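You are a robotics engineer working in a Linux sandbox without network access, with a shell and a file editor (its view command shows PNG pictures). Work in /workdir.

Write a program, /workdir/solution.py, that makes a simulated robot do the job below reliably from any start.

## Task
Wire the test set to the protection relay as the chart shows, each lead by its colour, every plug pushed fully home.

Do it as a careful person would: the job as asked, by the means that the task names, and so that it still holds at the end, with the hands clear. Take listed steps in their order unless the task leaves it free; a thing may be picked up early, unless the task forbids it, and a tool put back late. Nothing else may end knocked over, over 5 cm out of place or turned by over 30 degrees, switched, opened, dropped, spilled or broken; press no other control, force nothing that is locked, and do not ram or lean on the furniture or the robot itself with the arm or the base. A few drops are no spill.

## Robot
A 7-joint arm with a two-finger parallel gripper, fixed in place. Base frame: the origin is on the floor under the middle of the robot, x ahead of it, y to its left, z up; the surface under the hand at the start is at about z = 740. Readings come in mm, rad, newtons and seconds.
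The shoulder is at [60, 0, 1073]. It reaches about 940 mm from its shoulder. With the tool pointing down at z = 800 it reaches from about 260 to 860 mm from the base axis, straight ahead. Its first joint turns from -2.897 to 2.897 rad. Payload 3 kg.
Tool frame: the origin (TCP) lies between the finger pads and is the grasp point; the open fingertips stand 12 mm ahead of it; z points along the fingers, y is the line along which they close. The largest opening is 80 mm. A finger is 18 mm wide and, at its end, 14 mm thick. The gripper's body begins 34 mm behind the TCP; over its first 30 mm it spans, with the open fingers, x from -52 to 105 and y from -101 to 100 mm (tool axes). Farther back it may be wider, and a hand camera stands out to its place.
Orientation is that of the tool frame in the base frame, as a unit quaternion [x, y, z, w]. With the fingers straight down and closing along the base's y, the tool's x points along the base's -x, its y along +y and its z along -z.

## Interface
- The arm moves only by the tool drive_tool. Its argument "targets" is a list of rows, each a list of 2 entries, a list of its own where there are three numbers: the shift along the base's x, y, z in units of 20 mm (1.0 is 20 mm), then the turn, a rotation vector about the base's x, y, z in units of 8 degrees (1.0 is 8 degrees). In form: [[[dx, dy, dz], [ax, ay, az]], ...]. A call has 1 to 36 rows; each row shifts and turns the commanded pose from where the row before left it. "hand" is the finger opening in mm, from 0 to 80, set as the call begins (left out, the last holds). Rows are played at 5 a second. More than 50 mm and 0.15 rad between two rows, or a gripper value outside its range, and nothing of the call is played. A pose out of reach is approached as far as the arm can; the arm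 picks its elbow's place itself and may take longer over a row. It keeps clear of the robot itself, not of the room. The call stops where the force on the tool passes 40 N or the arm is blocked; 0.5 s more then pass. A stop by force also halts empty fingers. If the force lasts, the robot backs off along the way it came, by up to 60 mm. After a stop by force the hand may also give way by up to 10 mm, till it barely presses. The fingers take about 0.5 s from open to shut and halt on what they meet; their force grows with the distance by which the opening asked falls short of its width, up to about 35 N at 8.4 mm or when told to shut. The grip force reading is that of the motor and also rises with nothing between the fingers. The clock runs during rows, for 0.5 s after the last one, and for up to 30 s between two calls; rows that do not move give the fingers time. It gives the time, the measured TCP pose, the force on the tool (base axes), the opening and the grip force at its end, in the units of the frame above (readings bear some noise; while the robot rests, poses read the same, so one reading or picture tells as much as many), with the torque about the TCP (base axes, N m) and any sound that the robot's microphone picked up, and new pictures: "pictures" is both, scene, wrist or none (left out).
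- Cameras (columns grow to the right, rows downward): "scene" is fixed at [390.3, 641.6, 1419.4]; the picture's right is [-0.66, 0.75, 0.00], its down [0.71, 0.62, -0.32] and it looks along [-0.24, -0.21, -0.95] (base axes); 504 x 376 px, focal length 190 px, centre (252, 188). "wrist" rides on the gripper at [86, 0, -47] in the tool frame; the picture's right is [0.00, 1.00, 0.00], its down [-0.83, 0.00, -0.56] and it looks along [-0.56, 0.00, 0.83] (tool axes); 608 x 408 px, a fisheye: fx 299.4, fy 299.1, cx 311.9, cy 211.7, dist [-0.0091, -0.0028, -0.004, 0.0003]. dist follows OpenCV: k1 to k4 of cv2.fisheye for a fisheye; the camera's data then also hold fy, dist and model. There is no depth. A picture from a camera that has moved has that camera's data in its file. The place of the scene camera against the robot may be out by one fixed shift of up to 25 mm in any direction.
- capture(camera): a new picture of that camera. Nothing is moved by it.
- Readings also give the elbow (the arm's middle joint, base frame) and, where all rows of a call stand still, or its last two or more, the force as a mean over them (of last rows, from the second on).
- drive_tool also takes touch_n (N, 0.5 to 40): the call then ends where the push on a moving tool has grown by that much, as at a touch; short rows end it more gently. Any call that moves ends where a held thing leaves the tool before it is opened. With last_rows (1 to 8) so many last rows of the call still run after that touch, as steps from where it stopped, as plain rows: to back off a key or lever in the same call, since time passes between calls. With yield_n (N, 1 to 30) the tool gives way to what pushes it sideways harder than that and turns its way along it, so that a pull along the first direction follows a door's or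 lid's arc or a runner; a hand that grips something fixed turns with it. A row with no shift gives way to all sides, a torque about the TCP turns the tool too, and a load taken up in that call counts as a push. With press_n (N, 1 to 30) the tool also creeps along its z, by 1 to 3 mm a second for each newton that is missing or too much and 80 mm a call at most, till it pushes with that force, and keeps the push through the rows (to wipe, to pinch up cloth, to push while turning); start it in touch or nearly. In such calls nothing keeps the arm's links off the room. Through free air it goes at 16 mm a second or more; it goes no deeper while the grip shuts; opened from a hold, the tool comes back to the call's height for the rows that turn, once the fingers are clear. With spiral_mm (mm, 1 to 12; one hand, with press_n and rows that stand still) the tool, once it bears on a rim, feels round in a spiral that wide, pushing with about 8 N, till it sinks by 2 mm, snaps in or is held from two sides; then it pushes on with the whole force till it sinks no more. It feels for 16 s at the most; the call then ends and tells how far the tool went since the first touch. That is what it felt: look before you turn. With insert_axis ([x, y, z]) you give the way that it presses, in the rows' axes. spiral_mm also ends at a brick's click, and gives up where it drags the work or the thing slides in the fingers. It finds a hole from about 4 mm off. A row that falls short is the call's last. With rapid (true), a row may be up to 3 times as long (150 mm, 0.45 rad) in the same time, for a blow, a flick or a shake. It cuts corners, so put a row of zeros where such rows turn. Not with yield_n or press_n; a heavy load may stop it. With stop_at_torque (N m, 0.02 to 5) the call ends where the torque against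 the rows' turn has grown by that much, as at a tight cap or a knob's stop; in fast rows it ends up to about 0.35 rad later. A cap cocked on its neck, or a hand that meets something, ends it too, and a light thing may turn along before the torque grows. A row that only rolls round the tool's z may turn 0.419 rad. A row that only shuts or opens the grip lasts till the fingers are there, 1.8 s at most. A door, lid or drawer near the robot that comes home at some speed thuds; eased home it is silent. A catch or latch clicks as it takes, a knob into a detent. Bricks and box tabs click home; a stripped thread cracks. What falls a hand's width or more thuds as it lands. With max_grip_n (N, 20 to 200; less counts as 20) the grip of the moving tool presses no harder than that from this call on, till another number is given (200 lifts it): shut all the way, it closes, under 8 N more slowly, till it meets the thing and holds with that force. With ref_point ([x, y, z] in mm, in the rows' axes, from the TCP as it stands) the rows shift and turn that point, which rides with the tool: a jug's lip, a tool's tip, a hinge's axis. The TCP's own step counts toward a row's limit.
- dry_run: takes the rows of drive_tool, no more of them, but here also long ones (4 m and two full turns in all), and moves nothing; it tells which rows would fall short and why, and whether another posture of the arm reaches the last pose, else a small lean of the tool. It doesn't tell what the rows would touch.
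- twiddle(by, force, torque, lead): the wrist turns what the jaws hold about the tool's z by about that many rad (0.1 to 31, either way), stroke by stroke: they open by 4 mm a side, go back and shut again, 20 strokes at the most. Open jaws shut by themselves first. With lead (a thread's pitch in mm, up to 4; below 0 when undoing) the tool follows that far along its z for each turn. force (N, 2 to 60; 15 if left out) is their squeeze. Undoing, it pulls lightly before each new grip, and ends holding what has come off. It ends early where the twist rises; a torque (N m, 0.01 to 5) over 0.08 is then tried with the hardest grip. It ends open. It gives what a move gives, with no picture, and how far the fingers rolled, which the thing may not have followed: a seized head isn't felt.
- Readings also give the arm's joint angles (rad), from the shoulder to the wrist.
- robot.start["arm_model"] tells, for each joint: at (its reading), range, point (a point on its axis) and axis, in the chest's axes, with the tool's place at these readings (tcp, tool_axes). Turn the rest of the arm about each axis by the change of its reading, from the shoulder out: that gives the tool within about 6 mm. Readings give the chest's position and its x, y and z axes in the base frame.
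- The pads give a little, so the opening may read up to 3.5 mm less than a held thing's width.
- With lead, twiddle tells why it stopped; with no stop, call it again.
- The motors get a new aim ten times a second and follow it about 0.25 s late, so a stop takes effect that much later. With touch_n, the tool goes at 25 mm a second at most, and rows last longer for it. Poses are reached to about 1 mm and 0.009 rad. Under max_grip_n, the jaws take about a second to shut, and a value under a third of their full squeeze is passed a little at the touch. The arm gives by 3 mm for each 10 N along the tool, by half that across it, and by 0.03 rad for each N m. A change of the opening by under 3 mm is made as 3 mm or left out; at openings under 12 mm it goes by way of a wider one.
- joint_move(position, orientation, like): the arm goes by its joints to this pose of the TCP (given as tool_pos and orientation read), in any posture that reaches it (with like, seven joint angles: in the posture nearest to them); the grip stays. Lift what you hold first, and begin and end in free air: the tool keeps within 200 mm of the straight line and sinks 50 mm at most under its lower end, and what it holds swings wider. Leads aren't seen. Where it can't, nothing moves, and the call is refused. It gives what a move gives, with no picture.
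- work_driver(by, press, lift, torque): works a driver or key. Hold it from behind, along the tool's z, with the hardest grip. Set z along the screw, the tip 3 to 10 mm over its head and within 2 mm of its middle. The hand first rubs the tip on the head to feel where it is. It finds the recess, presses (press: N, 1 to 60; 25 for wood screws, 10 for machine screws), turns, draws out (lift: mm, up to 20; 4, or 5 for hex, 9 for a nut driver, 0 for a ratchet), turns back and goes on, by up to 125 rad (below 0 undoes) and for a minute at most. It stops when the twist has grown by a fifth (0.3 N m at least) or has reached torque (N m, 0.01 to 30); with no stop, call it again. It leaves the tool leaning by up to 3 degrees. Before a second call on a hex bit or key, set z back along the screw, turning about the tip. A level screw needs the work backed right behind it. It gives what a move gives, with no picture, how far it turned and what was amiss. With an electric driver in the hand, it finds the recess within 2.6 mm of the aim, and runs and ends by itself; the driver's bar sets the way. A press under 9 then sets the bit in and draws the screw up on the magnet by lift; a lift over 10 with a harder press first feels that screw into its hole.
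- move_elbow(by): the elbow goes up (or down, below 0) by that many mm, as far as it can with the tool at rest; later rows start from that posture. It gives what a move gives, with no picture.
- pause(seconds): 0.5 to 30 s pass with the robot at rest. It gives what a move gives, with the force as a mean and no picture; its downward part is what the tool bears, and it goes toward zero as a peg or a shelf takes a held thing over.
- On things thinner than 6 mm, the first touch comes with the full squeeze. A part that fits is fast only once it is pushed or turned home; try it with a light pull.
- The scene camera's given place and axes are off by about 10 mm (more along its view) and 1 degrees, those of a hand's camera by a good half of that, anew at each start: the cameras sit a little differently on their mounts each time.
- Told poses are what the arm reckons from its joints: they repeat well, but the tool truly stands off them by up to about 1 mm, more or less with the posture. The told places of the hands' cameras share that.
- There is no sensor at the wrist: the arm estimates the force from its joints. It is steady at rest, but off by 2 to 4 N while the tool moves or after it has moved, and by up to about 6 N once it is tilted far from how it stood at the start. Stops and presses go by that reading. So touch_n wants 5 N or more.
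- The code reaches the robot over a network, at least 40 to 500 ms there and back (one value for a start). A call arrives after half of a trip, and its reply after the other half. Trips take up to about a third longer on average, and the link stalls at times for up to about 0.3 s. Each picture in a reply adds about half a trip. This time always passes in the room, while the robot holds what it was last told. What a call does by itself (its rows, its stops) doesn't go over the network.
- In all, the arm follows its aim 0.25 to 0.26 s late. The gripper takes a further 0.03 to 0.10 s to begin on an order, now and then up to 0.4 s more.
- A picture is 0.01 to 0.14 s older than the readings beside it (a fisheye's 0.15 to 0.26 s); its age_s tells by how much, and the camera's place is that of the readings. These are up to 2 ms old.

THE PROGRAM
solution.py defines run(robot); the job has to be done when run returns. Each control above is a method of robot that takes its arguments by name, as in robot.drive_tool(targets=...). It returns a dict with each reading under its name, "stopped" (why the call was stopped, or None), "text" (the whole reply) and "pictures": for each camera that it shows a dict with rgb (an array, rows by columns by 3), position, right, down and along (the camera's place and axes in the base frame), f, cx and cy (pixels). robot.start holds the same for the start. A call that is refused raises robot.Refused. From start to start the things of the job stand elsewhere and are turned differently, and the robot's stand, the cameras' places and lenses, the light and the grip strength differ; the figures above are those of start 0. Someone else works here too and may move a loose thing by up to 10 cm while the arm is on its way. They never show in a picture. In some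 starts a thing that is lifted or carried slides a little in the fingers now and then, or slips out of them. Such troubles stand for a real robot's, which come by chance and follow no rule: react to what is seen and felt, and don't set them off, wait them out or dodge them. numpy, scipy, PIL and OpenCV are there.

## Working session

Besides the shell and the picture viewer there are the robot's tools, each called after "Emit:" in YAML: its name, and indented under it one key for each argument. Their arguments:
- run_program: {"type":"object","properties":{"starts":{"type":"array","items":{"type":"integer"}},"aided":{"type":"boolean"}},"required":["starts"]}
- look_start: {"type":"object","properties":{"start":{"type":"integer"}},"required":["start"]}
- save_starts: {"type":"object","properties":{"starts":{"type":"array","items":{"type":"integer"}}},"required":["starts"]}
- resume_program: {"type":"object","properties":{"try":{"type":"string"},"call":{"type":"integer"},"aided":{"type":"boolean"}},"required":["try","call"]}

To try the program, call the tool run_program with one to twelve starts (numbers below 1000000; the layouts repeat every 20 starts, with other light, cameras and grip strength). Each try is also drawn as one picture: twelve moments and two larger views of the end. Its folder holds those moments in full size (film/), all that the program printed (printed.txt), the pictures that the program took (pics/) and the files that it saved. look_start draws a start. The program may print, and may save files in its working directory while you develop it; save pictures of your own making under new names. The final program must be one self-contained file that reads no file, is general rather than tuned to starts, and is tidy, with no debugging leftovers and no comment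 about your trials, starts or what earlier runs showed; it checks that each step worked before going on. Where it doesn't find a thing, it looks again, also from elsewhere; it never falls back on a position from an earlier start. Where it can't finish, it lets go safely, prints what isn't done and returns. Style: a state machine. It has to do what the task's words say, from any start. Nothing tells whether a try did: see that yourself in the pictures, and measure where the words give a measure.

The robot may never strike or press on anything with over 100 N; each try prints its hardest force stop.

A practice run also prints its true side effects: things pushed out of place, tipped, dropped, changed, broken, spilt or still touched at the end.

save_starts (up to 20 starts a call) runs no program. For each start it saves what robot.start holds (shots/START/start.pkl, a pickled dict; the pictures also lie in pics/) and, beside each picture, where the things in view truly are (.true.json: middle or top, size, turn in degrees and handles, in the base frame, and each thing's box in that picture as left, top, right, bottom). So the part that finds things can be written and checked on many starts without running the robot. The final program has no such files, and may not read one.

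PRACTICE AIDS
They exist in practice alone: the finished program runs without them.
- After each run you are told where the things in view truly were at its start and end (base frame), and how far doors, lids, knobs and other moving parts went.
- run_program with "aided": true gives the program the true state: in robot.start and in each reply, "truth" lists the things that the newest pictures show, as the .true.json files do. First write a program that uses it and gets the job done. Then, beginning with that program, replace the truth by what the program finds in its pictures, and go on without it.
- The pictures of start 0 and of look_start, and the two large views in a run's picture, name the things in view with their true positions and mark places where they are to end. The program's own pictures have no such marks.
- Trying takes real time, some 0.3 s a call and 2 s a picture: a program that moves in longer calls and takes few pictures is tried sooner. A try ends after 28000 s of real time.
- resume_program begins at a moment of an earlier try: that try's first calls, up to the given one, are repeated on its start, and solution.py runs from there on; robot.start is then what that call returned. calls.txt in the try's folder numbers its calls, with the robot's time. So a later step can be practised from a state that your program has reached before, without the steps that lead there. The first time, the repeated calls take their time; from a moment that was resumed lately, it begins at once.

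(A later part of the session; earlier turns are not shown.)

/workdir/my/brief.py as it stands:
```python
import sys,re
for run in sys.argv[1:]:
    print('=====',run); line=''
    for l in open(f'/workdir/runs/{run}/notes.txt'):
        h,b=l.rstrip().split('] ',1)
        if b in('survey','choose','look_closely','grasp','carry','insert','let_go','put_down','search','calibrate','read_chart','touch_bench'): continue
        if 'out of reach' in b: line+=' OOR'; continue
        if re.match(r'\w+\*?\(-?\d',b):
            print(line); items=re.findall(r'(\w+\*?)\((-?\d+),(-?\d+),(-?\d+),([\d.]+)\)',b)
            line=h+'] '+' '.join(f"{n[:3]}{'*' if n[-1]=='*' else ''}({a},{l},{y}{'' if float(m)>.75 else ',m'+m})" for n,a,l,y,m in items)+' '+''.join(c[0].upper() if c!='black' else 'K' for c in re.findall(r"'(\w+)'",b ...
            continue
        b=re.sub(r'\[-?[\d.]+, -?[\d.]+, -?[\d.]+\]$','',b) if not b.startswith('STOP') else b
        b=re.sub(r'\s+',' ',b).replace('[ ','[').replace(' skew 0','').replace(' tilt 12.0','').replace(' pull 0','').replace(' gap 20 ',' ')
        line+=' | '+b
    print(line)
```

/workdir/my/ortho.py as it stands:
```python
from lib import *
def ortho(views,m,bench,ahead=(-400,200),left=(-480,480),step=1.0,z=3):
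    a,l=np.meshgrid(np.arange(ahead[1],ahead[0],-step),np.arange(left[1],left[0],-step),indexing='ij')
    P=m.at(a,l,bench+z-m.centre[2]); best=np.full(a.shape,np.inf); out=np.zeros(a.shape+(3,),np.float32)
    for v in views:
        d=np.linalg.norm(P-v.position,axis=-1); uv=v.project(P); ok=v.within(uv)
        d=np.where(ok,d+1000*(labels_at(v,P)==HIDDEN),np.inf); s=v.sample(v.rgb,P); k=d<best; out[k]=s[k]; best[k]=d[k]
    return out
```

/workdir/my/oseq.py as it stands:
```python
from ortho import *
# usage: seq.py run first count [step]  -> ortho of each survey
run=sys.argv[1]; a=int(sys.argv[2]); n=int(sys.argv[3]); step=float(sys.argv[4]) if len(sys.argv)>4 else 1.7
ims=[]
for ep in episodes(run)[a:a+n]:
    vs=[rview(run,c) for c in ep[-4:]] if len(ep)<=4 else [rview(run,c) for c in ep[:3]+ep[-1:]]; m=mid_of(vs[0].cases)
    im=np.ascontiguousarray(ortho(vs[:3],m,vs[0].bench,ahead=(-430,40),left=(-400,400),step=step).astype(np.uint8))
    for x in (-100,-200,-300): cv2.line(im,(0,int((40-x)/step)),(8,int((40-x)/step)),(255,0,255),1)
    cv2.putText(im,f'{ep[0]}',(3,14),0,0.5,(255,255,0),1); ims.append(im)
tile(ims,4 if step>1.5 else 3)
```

View /workdir/my/t.png

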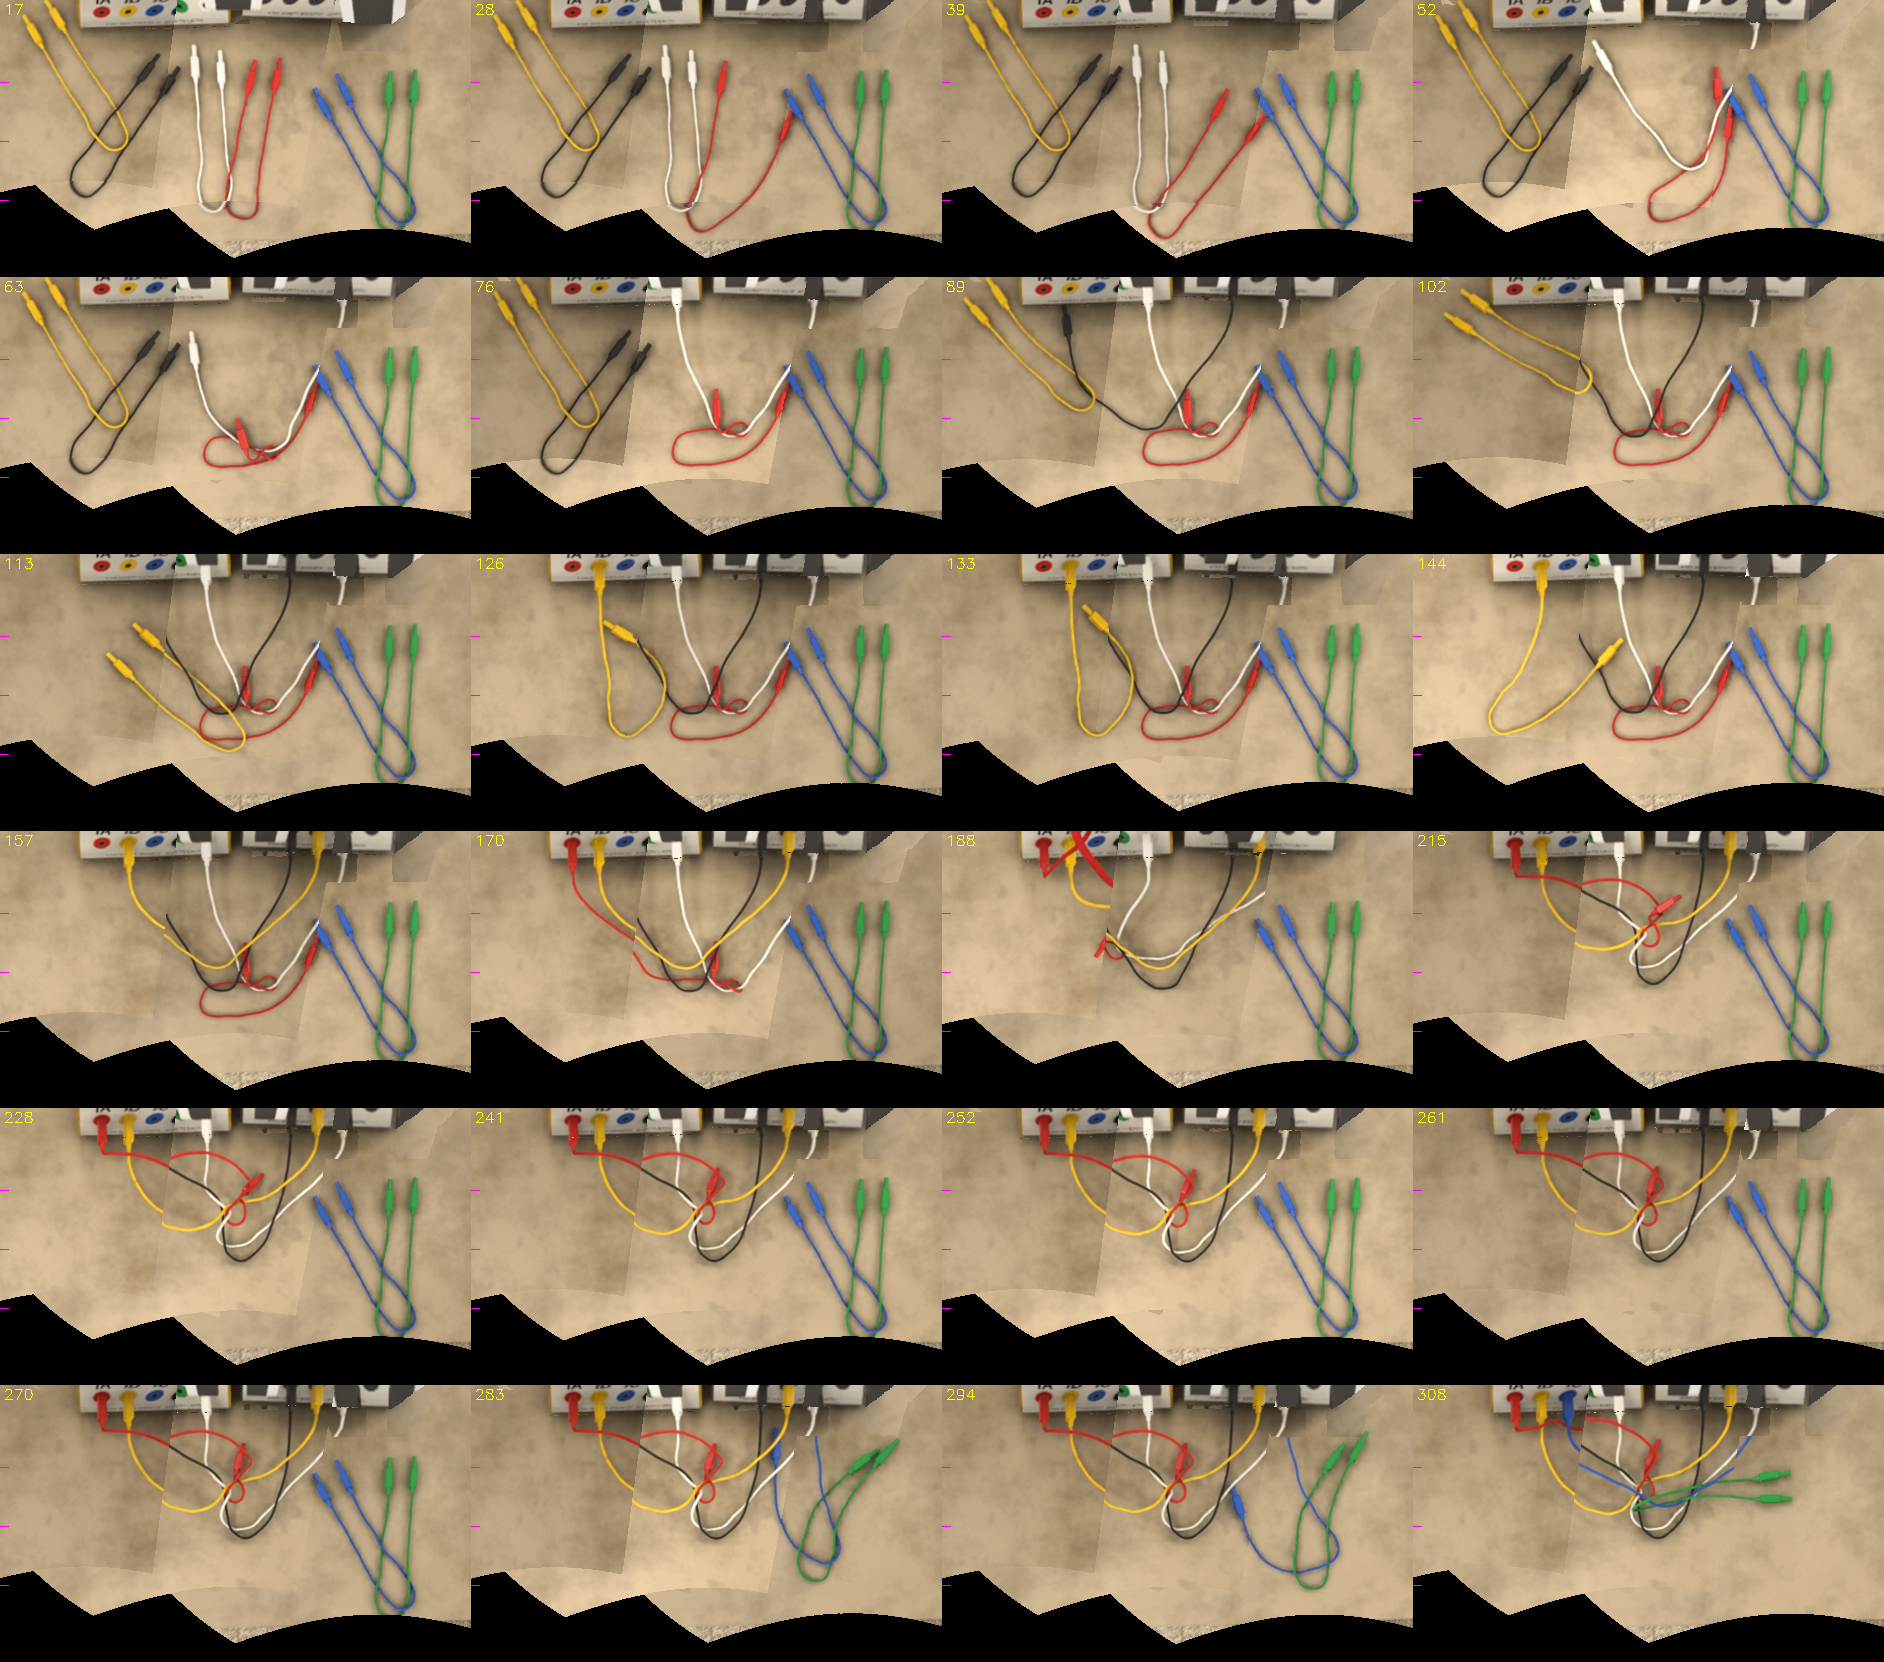

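```bash
cd /workdir; python3 my/brief.py 014_start6 014_start14 | cut -c1-300; cd my; rm -f t.png; python3 oseq.py 014_start6 0 24; cp t.png t6.png;  python3 oseq.py 014_start14 0 20
```

```text
===== 014_start6
 | [4.07 2.65 -5.64 0.25 -0.25 -0.17] 0.25106102029710103 | !! chart: red to 1, yellow to 3, blue to 5, black to 2, green to 6, white to 4 | bench seen 740.5 felt 740.5 
[23 63s] red(-141,-73,-9) red*(-147,-34,-6) yel(-58,279,-7) yel(-63,234,-7) blu*(-158,-109,12) blu(-124,-156,4) bla(-111,101,1) bla(-112,145,1) gre(-112,-219,-26) gre(-130,-260,-26) whi(-73,8,6) whi(-70,53,4) WKYRBG
     | red None [-147.1 -34.1 -39.6] yaw -6 pitch -0 match 0.93 along -10.0 cost 0.2 | short 0.6 gap 20.0  | shut 11.6 | to [-252. -96. -39.] 0 | left [-0. -1. 25.] 11.6 
[34 115s] red(-164,-67,-22) red(-224,-105,-17) yel(-57,279,-6) yel(-63,234,-6) blu(-124,-156,4) blu*(-158,-110,14) bla(-111,100,1) bla(-111,145,1) gre(-112,-219,-26) gre(-130,-260,-26) whi(-82,6,8) whi(-78,52,8) WKYRBG
     | blue None [-157.8 -110.2 -38.9] yaw 14 pitch 0 match 0.92 along -10.0 cost 0.3 | short 0.7 gap 21.5  | shut 11.6 | to [-144. -120. -39.] 0 | left [-0. -0. 24.] 11.6 
[45 157s] red(-164,-67,-22) red(-224,-105,-17) yel(-57,279,-7) yel(-62,234,-7) blu(-123,-156,5) blu*(-134,-120,5) bla(-111,101,1) bla(-111,146,1) gre(-130,-260,-26) gre(-112,-219,-26) whi(-82,7,8) whi(-78,52,8) WKYRBG
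     | blue None [-133.9 -119.4 -38.7] yaw 5 pitch 0 match 0.91 along -10.0 cost 0.2 | short 0.9 gap 21.5  | shut 11.6 | to [-144. -120. -39.] 0 | left [-0. -0. 25.] 11.6 
[56 198s] red(-164,-66,-22) red(-224,-105,-17) yel(-57,279,-7) yel(-62,234,-7) blu(-123,-156,5) blu*(-134,-120,5) bla(-111,101,1) bla(-111,146,1) gre(-112,-218,-26) gre(-130,-260,-26) whi(-82,7,8) whi(-78,52,8) WKYRBG
     | blue None [-134.1 -119.6 -39.3] yaw 5 pitch 0 match 0.91 along -10.0 cost 0.2 | short 0.5 gap 21.8  | shut 11.6 | to [-144. -120. -39.] 0 | left [-0. -1. 25.] 11.6 
[67 240s] red(-164,-67,-21) red(-224,-105,-17) yel(-58,278,-6) yel(-63,233,-7) blu(-134,-120,3) blu(-123,-156,6) bla(-111,100,1) bla(-111,145,1) gre(-112,-219,-26) gre(-130,-260,-26) whi(-82,6,8) whi(-78,52,8) WKYRBG
     | white (5, 1) [-82.3 6.8 -38. ] yaw 8 pitch 1 match 0.88 along -10.0 cost 0.2 | short 1.0 gap 21.5  | shut 11.6 | gap 11.6  | touch [-4.5 -0.2 -0.1] end [0.4 0.1 -0.4] snap True gap 11.6 
[80 292s] red*(-161,-71,-16) red(-202,-131,-41) yel(-57,279,-6) yel(-62,234,-7) blu(-123,-156,6) blu(-132,-122,21) bla(-111,101,1) bla(-111,145,1) gre(-112,-219,-26) gre(-130,-260,-26) whi(-34,54,23) WKYRBG
     | red None [-160.9 -71.3 -39.7] yaw -16 pitch 0 match 0.91 along -10.0 cost 0.5 | short 1.0 gap 21.5  | shut 11.9 | to [-168. -60. -39.] 0 | left [0. -0. 25.] 11.9 
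[91 334s] red(-158,-63,-5) red(-198,-132,-49) yel(-58,279,-6) yel(-62,234,-7) blu(-124,-156,6) blu(-132,-123,23) bla(-111,100,1) bla(-111,145,1) gre(-112,-219,-26) gre(-130,-260,-26) whi(-37,52,29) WKYRBG
     | white (5, 0) [-36.2 52.2 -38.1] yaw 28 pitch 0 match 0.87 along -10.0 skew -8 tilt 20.0 gap 22 cost 1.5 | short 1.1 gap 21.8  | shut 11.6 | gap 11.6  | touch [-10.8 -0.3 -0.3] end [0.3 -0.1 -0.6] snap True gap 11.6 
[104 382s] red(-156,-64,-9) red(-196,-128,-59) yel(-58,278,-7) yel(-63,234,-6) blu(-123,-156,6) blu(-130,-125,18) bla(-111,100,1) bla(-112,145,1) gre(-112,-219,-26) gre(-130,-260,-26) KYRBG
     | black (3, 1) [-110.6 100.6 -39.5] yaw 1 pitch 0 match 0.87 along -10.0 cost 0.1 | short 1.9 gap 21.8  | shut 11.6 | gap 11.6  | touch [-4.5 -0.1 -0.4] end [1. 0.1 -0.6] snap True gap 11.6 
[117 435s] red(-197,-127,-59) red(-156,-64,-9) yel(-58,279,-7) yel(-63,234,-7) blu(-123,-156,6) blu(-131,-124,18) bla(-108,148,48) gre(-112,-219,-26) gre(-130,-260,-26) KYRBG
     | black (3, 0) [-107.8 148.3 -38.8] yaw 48 pitch 0 match 0.86 along -10.0 skew -8 gap 23 cost 0.9 | short 1.0 gap 21.5  | shut 11.6 | gap 11.6  | touch [-5. 0.5 -0.1] end [0. 0.2 -0.4] snap True gap 11.6 
[130 482s] red(-156,-64,-9) red(-196,-128,-59) yel(-57,279,-7) yel(-62,234,-7) blu(-123,-156,6) blu(-130,-125,18) gre(-130,-260,-26) gre(-112,-219,-26) YRBG
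     | yellow None [-57.2 278.6 -40.6] yaw -6 pitch 1 match 0.87 along -10.0 cost 0.2 | short 0.9 gap 21.8  | shut 11.6 | to [-132. 276. -39.] 0 | left [1. -0. 26.] 11.6 
[141 525s] red(-156,-64,-9) red(-196,-128,-59) yel(-88,235,4) yel(-121,276,-2) blu(-123,-156,6) blu(-130,-125,18) gre(-112,-219,-26) gre(-130,-261,-26) YRBG
     | yellow (1, 0) [-87.3 235.4 -39.8] yaw 4 pitch -0 match 0.86 along -10.0 cost 0.2 | short 0.5 gap 21.8  | shut 11.6 | gap 11.6  | touch [-11.2 0.4 -0.2] end [0.4 0.3 -0.4] snap True gap 11.6 
[154 572s] red(-156,-64,-9) red(-196,-128,-59) yel(-95,294,22) blu(-123,-156,6) blu(-130,-125,18) gre(-112,-219,-26) gre(-130,-260,-26) YRBG
     | yellow (1, 1) [-94.8 293.9 -40.6] yaw 22 pitch -1 match 0.85 along -10.0 cost 0.3 | short 0.8 gap 21.5  | shut 11.6 | gap 11.6  | touch [-18.4 -0.1 -0.6] end [2.1 -0.4 4.1] snap True gap 11.6 
[167 638s] red(-156,-64,-9) red(-196,-128,-59) blu(-124,-156,6) blu(-130,-124,18) gre(-112,-219,-26) gre(-130,-260,-26) RBG
     | red (0, 1) [-156.2 -64. -39.1] yaw -9 pitch 0 match 0.92 along -10.0 cost 0.8 | short 2.8 gap 21.5  | shut 11.6 | gap 11.6  | touch [-4.5 0. -0.6] end [1.1 0.1 -0.7] snap True gap 11.6 
[180 687s] red(-187,-138,-56) blu(-122,-157,12) blu(-129,-125,11) gre(-112,-219,-26) gre(-130,-260,-26) RBG
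     | red (0, 0) [-187.3 -138.3 -34.1] yaw -56 pitch -13 match 0.89 along -96.5 skew 129 tilt 16.0 gap 13 cost 11.3 | short 1.6 gap 12.5  | shut 2.6 | to [-300. 48. -43.] 96 | left [-0. -0. 15.] 2.6 
[192 740s] red(-285,-57,-68) blu(-130,-124,8) blu(-122,-157,13) gre(-112,-219,-26) gre(-130,-260,-26) RBG
     | red (0, 0) [-285.3 -57.4 -38.9] yaw -68 pitch 1 match 0.89 along -10.0 cost 0.8 | short 2.1 gap 19.7  | shut 11.9 | gap 11.9  | touch [-12.1 0.4 -0.6] end [0.5 0.2 -1.2] snap True gap 11.9 
[205 798s] blu(-130,-124,8) blu(-122,-157,13) gre(-112,-219,-26) gre(-130,-260,-26) BG
     | blue (2, 1) [-122.1 -157.5 -38.8] yaw 13 pitch -2 match 0.93 along -10.0 cost 0.3 | short 1.0 gap 21.8  | shut 11.9 | gap 11.9  | touch [-10.2 0.3 0.4] end [0.8 -0.3 -1.1] snap True gap 11.9 
[218 843s] blu(-61,-94,4) gre(-114,-268,-29) gre(-111,-219,-29) BG
     | blue (2, 0) [-60.2 -94. -38.7] yaw 4 pitch 1 match 0.84 along -56.5 skew 2 tilt 16.0 gap 13 cost 9.3 | short 1.3 gap 12.8  | shut 3.2 | to [-216. -156. -43.] 23 | left [0. 0. 15.] 3.2 
[229 887s] blu(-158,-104,29) gre(-114,-273,-13) gre(-107,-221,-26) BG
     | blue (2, 0) [-157.6 -104.1 -39.4] yaw 29 pitch 0 match 0.93 along -10.0 cost 0.4 | short 1.4 gap 20.0  | shut 11.6 | gap 11.6  | touch [-10.8 0.1 -0.5] end [0.5 0.2 -0.2] snap True gap 11.6 
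[242 942s] gre(-128,-198,-77) gre(-143,-183,-96) G
     | green (4, 0) [-144. -181.9 -35.6] yaw -94 pitch -5 match 0.81 along -10.0 skew 25 gap 31 cost 4.1 | short 0.7 gap 30.7  | shut 21.2 | !! green lead: the fingers shut to 21 mm, not on the lead alone
[251 980s] gre(-129,-201,-83) gre(-140,-175,82) G
     | green (4, 1) [-128.5 -200.8 -40.8] yaw -83 pitch 1 match 0.93 along -5.0 skew 45 gap 45 cost 8.6 | short 5.9 gap 45.2  | !! green lead: the hand met something on its way down
[258 1012s] gre(-129,-200,-83) gre(-139,-175,82) G
     | green (4, 0) [-142.7 -184.3 -34.1] yaw -94 pitch -13 match 0.90 along -36.5 skew -180 tilt 6.0 gap 13 cost 14.5 | short 1.4 gap 13.0  | shut 5.2 | !! green lead: the fingers shut to 5 mm, not on the lead alone
[267 1048s] gre(-127,-200,-84) gre(-141,-183,-100) G
     | green (4, 0) [-143. -184.6 -35.7] yaw -96 pitch -12 match 0.89 along -26.0 gap 17 cost 15.2 | short 0.9 gap 15.1  | shut 11.6 | to [-204. -144. -39.] 0 | left [-0. -0. 24.] 11.6 
[279 1096s] gre(-126,-216,-94) gre(-182,-170,-43) G
     | green (4, 1) [-126.1 -215.9 -39.9] yaw -94 pitch -0 match 0.93 along -7.0 cost 1.2 | short 2.6 gap 21.5  | shut 11.6 | gap 11.6  | touch [-11.2 0.1 -0.5] end [0.6 -0.2 -0.8] snap True gap 11.6 
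[292 1143s] gre(-197,-232,-46) G
     | green (4, 0) [-197.3 -232.5 -39.3] yaw -46 pitch 0 match 0.94 along -10.0 cost 0.6 | short 0.3 gap 21.5  | shut 11.6 | gap 11.6  | touch [-10. 0.3 -0.2] end [1.3 0.2 -0.5] snap True gap 11.6  | relocate | top 0.99 | 0 [0. -0.5 0. ] 0.1 | top 1.0 | 1 [0. 0. 0.] 0.0 | inspect | (0, 0) -0.2 0.91
===== 014_start14
 | [-2.5 -2.28 3.14 -0.39 -0.24 -0.03] 0.1383052703735629 | !! chart: red to 1, yellow to 3, blue to 5, black to 2, green to 6, white to 4 | bench seen 740.6 felt 740.2 
[19 48s] red(-155,-58,-16) red*(-143,-15,-16) yel(-109,202,-0) yel(-109,247,0) blu*(-105,-128,-17) blu(-118,-171,-17) bla(-111,122,-1) bla(-110,167,-2) gre*(-88,-243,-15) gre(-99,-287,-15) whi(-60,2,7) whi(-65,47,6) WKYRBG
     | green None [-87.3 -243.8 -39.3] yaw -15 pitch -0 match 0.92 along -10.0 cost 0.3 | short 1.0 gap 20.1  | shut 11.8 | to [-132. -240. -39.] 0 | left [0. -0. 25.] 11.8 
[30 86s] red(-156,-58,-16) red*(-143,-15,-16) yel(-109,248,0) yel(-109,203,-0) blu*(-105,-128,-17) blu(-118,-171,-17) bla(-111,122,-1) bla(-110,167,-2) gre(-121,-241,-7) gre(-114,-283,-12) whi(-65,47,7) whi(-59,2,7) WKYRBG
     | blue None [-104.8 -127.6 -38.9] yaw -17 pitch 0 match 0.91 along -10.0 cost 0.3 | short 0.8 gap 21.7  | shut 11.8 | to [-168. -204. -39.] 0 | left [0. 0. 25.] 11.8 
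[41 130s] red(-155,-59,-16) red*(-143,-15,-16) yel(-108,247,0) yel(-109,202,-0) blu(-119,-171,-17) blu(-146,-215,-34) bla(-111,122,-1) bla(-110,167,-1) gre(-113,-283,-12) gre(-120,-241,-8) whi(-65,46,7) whi(-60,2,7) WKYRBG
     | red None [-142.9 -14.9 -39. ] yaw -16 pitch 0 match 0.91 along -13.0 gap 17 cost 9.1 pull 33 | short 3.0 gap 16.7  | shut 11.8 | to [-228. -108. -39.] 0 | left [0. -0. 25.] 11.8 
[53 180s] red(-203,-120,-31) red(-161,-58,-11) yel(-109,202,-0) yel(-109,247,-0) blu(-118,-171,-17) blu(-145,-214,-35) bla(-111,122,-1) bla(-110,167,-1) gre(-113,-283,-12) gre(-120,-241,-9) whi(-116,-113,-22) whi*(-88,38,21) KYRWBG
     | white None [-87.5 38.4 -38. ] yaw 21 pitch 0 match 0.91 along -10.0 cost 0.3 | short 0.7 gap 21.7  | shut 11.8 | to [-228. 72. -39.] 0 | left [-0. -1. 25.] 11.8 
[65 229s] red(-201,-119,-44) red(-161,-57,-11) yel(-109,247,-0) yel(-109,202,-0) blu(-118,-171,-17) blu(-145,-214,-35) bla(-111,122,-1) bla(-110,167,-1) gre(-113,-283,-12) gre(-120,-241,-9) whi*(-205,84,11) whi(-114,-115,-28) KYRWBG
     | black (3, 0) [-110.8 121.9 -39.2] yaw -1 pitch 0 match 0.91 along -10.0 cost 0.1 | short 0.8 gap 21.7  | shut 11.8 | gap 11.8  | touch [-10.6 0. -1.2] end [-2.7 -0.1 -0.8] snap False gap 11.8  | !! black lead: the plug did not go home | to [-132. 120. -39.] 0 | left [-0. 0. 25.] 11.8 
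[82 289s] red(-201,-119,-44) red(-161,-57,-11) yel(-108,247,-0) yel(-109,202,-0) blu(-118,-171,-17) blu(-145,-214,-35) bla(-122,120,4) bla(-110,179,12) gre(-113,-283,-12) gre(-120,-241,-9) whi*(-198,88,16) whi(-114,-115,-28) KYRWBG
     | black (3, 0) [-121.9 120.1 -39.1] yaw 4 pitch 0 match 0.90 along -10.0 cost 0.2 | short 1.1 gap 21.7  | shut 11.8 | gap 11.8  | touch [-10.4 0.4 -0.5] end [1.1 0.2 -0.3] snap True gap 11.8 
[95 334s] red(-201,-120,-44) red(-161,-57,-11) yel(-109,202,-0) yel(-109,247,-0) blu(-118,-171,-17) blu(-145,-214,-35) bla(-95,190,9) gre(-113,-283,-12) gre(-120,-241,-9) whi*(-198,89,17) whi(-114,-115,-28) KYRWBG
     | black (3, 1) [-95.4 190. -39.1] yaw 9 pitch -0 match 0.91 along -66.5 skew 9 tilt 16.0 gap 13 cost 9.6 | short 0.8 gap 12.5  | shut 3.0 | to [-240. 156. -43.] 20 | left [-1. 0. 16.] 3.0 
[107 379s] red(-201,-120,-44) red(-161,-58,-11) yel(-109,203,0) yel(-109,248,-0) blu(-118,-171,-17) blu(-145,-215,-35) bla(-176,186,22) gre(-113,-283,-12) gre(-120,-242,-9) whi*(-197,89,17) whi(-114,-115,-28) KYRWBG
     | black (3, 1) [-175.7 186.1 -39.3] yaw 22 pitch 0 match 0.91 along -10.0 cost 1.4 | short 2.7 gap 19.8  | shut 11.8 | gap 11.4  | touch [-10.2 0. -0.5] end [1.5 0.1 -0.7] snap True gap 11.8 
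[120 433s] red(-201,-119,-44) red(-161,-57,-11) yel(-107,204,2) yel(-108,247,-0) blu(-118,-171,-17) blu(-145,-214,-35) gre(-113,-283,-12) gre(-120,-241,-9) whi*(-197,89,17) whi(-114,-115,-29) YRWBG
     | yellow (1, 0) [-107.4 203.8 -38.7] yaw 2 pitch -0 match 0.86 along -10.0 cost 0.1 | short 1.2 gap 21.7  | shut 11.8 | gap 11.8  | touch [-11.1 0.5 -0.3] end [0.3 0.1 -0.2] snap True gap 11.8 
[133 477s] red(-201,-119,-44) red(-161,-57,-11) yel(-108,249,-2) blu(-118,-171,-17) blu(-145,-214,-35) gre(-113,-283,-12) gre(-120,-241,-8) whi*(-197,90,17) whi(-114,-115,-29) YRWBG
     | yellow (1, 1) [-107.5 248.5 -39. ] yaw -2 pitch -0 match 0.86 along -10.0 cost 0.1 | short 0.4 gap 21.7  | shut 11.8 | gap 11.8  | touch [-14.2 0.3 -0.1] end [0.7 0.1 0.4] snap True gap 11.8 
[146 534s] red(-201,-120,-44) red(-161,-58,-11) blu(-118,-171,-17) blu(-145,-214,-35) gre(-113,-282,-12) gre(-120,-241,-8) whi(-131,43,8) whi(-114,-115,-29) RWBG
     | red (0, 1) [-160.5 -57.3 -38.5] yaw -11 pitch 0 match 0.92 along -10.0 cost 0.2 | short 0.4 gap 21.7  | shut 11.8 | gap 11.8  | touch [-16.1 -0.3 -0.2] end [1.5 0. -0.5] snap True gap 11.8 
[159 583s] red(-153,-131,-81) blu(-145,-214,-35) blu(-119,-175,-17) gre(-113,-283,-12) gre(-120,-241,-9) whi(-130,43,9) whi(-114,-115,-29) RWBG
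     | red (0, 0) [-153.3 -131.3 -36.4] yaw -81 pitch -6 match 0.93 along -4.0 skew -16 gap 26 cost 2.7 | short 1.2 gap 25.8  | shut 11.8 | gap 11.8  | touch [-20.8 0.7 -0. ] end [-2.2 0.1 -0. ] snap True gap 11.8 
[172 643s] blu(-123,-180,-18) blu(-145,-215,-35) gre(-113,-283,-12) gre(-120,-241,-9) whi(-130,43,10) whi(-114,-115,-29) WBG
     | white (5, 1) [-114.1 -115. -38.4] yaw -29 pitch 0 match 0.90 along -10.0 cost 0.9 | short 1.0 gap 21.7  | shut 11.8 | gap 11.8  | touch [-14.2 0.6 -0. ] end [1.3 0.3 -0. ] snap True gap 11.8 
[185 687s] blu(-123,-180,-19) blu(-145,-214,-35) gre(-113,-283,-12) gre(-120,-241,-9) whi(-131,48,27) WBG
     | white (5, 0) [-131.2 47.5 -38.4] yaw 27 pitch 0 match 0.94 along -106.5 skew 19 tilt 16.0 gap 13 cost 10.7 | short 0.8 gap 12.5  | shut 2.7 | to [-312. -84. -43.] 51 | left [-0. 0. 15.] 2.3 
[197 734s] blu(-122,-180,-19) blu(-145,-214,-35) gre(-113,-283,-12) gre(-119,-242,-8) whi(-247,-2,55) WBG
     | white (5, 0) [-247.5 -1.7 -36.9] yaw 54 pitch 0 match 0.90 along -10.0 cost 0.7 | short 1.4 gap 20.5  | shut 11.8 | gap 11.8  | touch [-17.5 0.3 0.3] end [1. -0. 0.8] snap True gap 11.8 
[210 784s] blu(-122,-180,-19) blu(-145,-214,-36) gre(-113,-283,-12) gre(-119,-241,-7) BG
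     | blue (2, 0) [-145.1 -214.2 -38.8] yaw -36 pitch 0 match 0.93 along -10.0 cost 0.5 | short 0.6 gap 21.7  | shut 11.8 | gap 11.8  | touch [-17.9 -0.2 -0.3] end [1.9 0.1 0.2] snap True gap 11.8 
[223 840s] blu(-127,-178,-43) gre(-119,-242,-7) gre(-113,-283,-12) BG
     | blue (2, 1) [-126.5 -178.3 -39.2] yaw -42 pitch 0 match 0.94 along -7.0 cost 4.3 | short 0.7 gap 21.7  | shut 11.8 | gap 11.8  | touch [-8.5 0.2 -0.2] end [5.8 -0.1 -0.4] snap True gap 11.8  | hooked [-0.2 0.5 -0.6] [-11. -198. 37.]
[238 884s] gre(-113,-283,-12) gre(-119,-243,-7) G
     | green (4, 1) [-118.5 -241.9 -38.9] yaw -7 pitch -0 match 0.89 along -10.0 cost 0.2 | short 1.7 gap 19.8  | shut 11.8 | gap 11.8  | touch [-11.3 0.3 0.1] end [3.5 -1.1 -0.1] snap True gap 11.8 
[251 925s] gre(-81,-308,-15) G
     | green (4, 0) [-80.7 -307.8 -39.1] yaw -15 pitch 0 match 0.92 along -10.0 skew 8 gap 23 cost 0.5 | short 0.7 gap 21.7  | shut 11.8 | gap 11.8  | touch [-11.6 -0.2 -0.5] end [0.8 0.2 -0.6] snap True gap 11.8  | relocate | top 0.99 | 0 [0. -0.5 0. ] 0.1 | top 0.99 | 1 [1. -0.5 0. ] 0.6 | inspect
```

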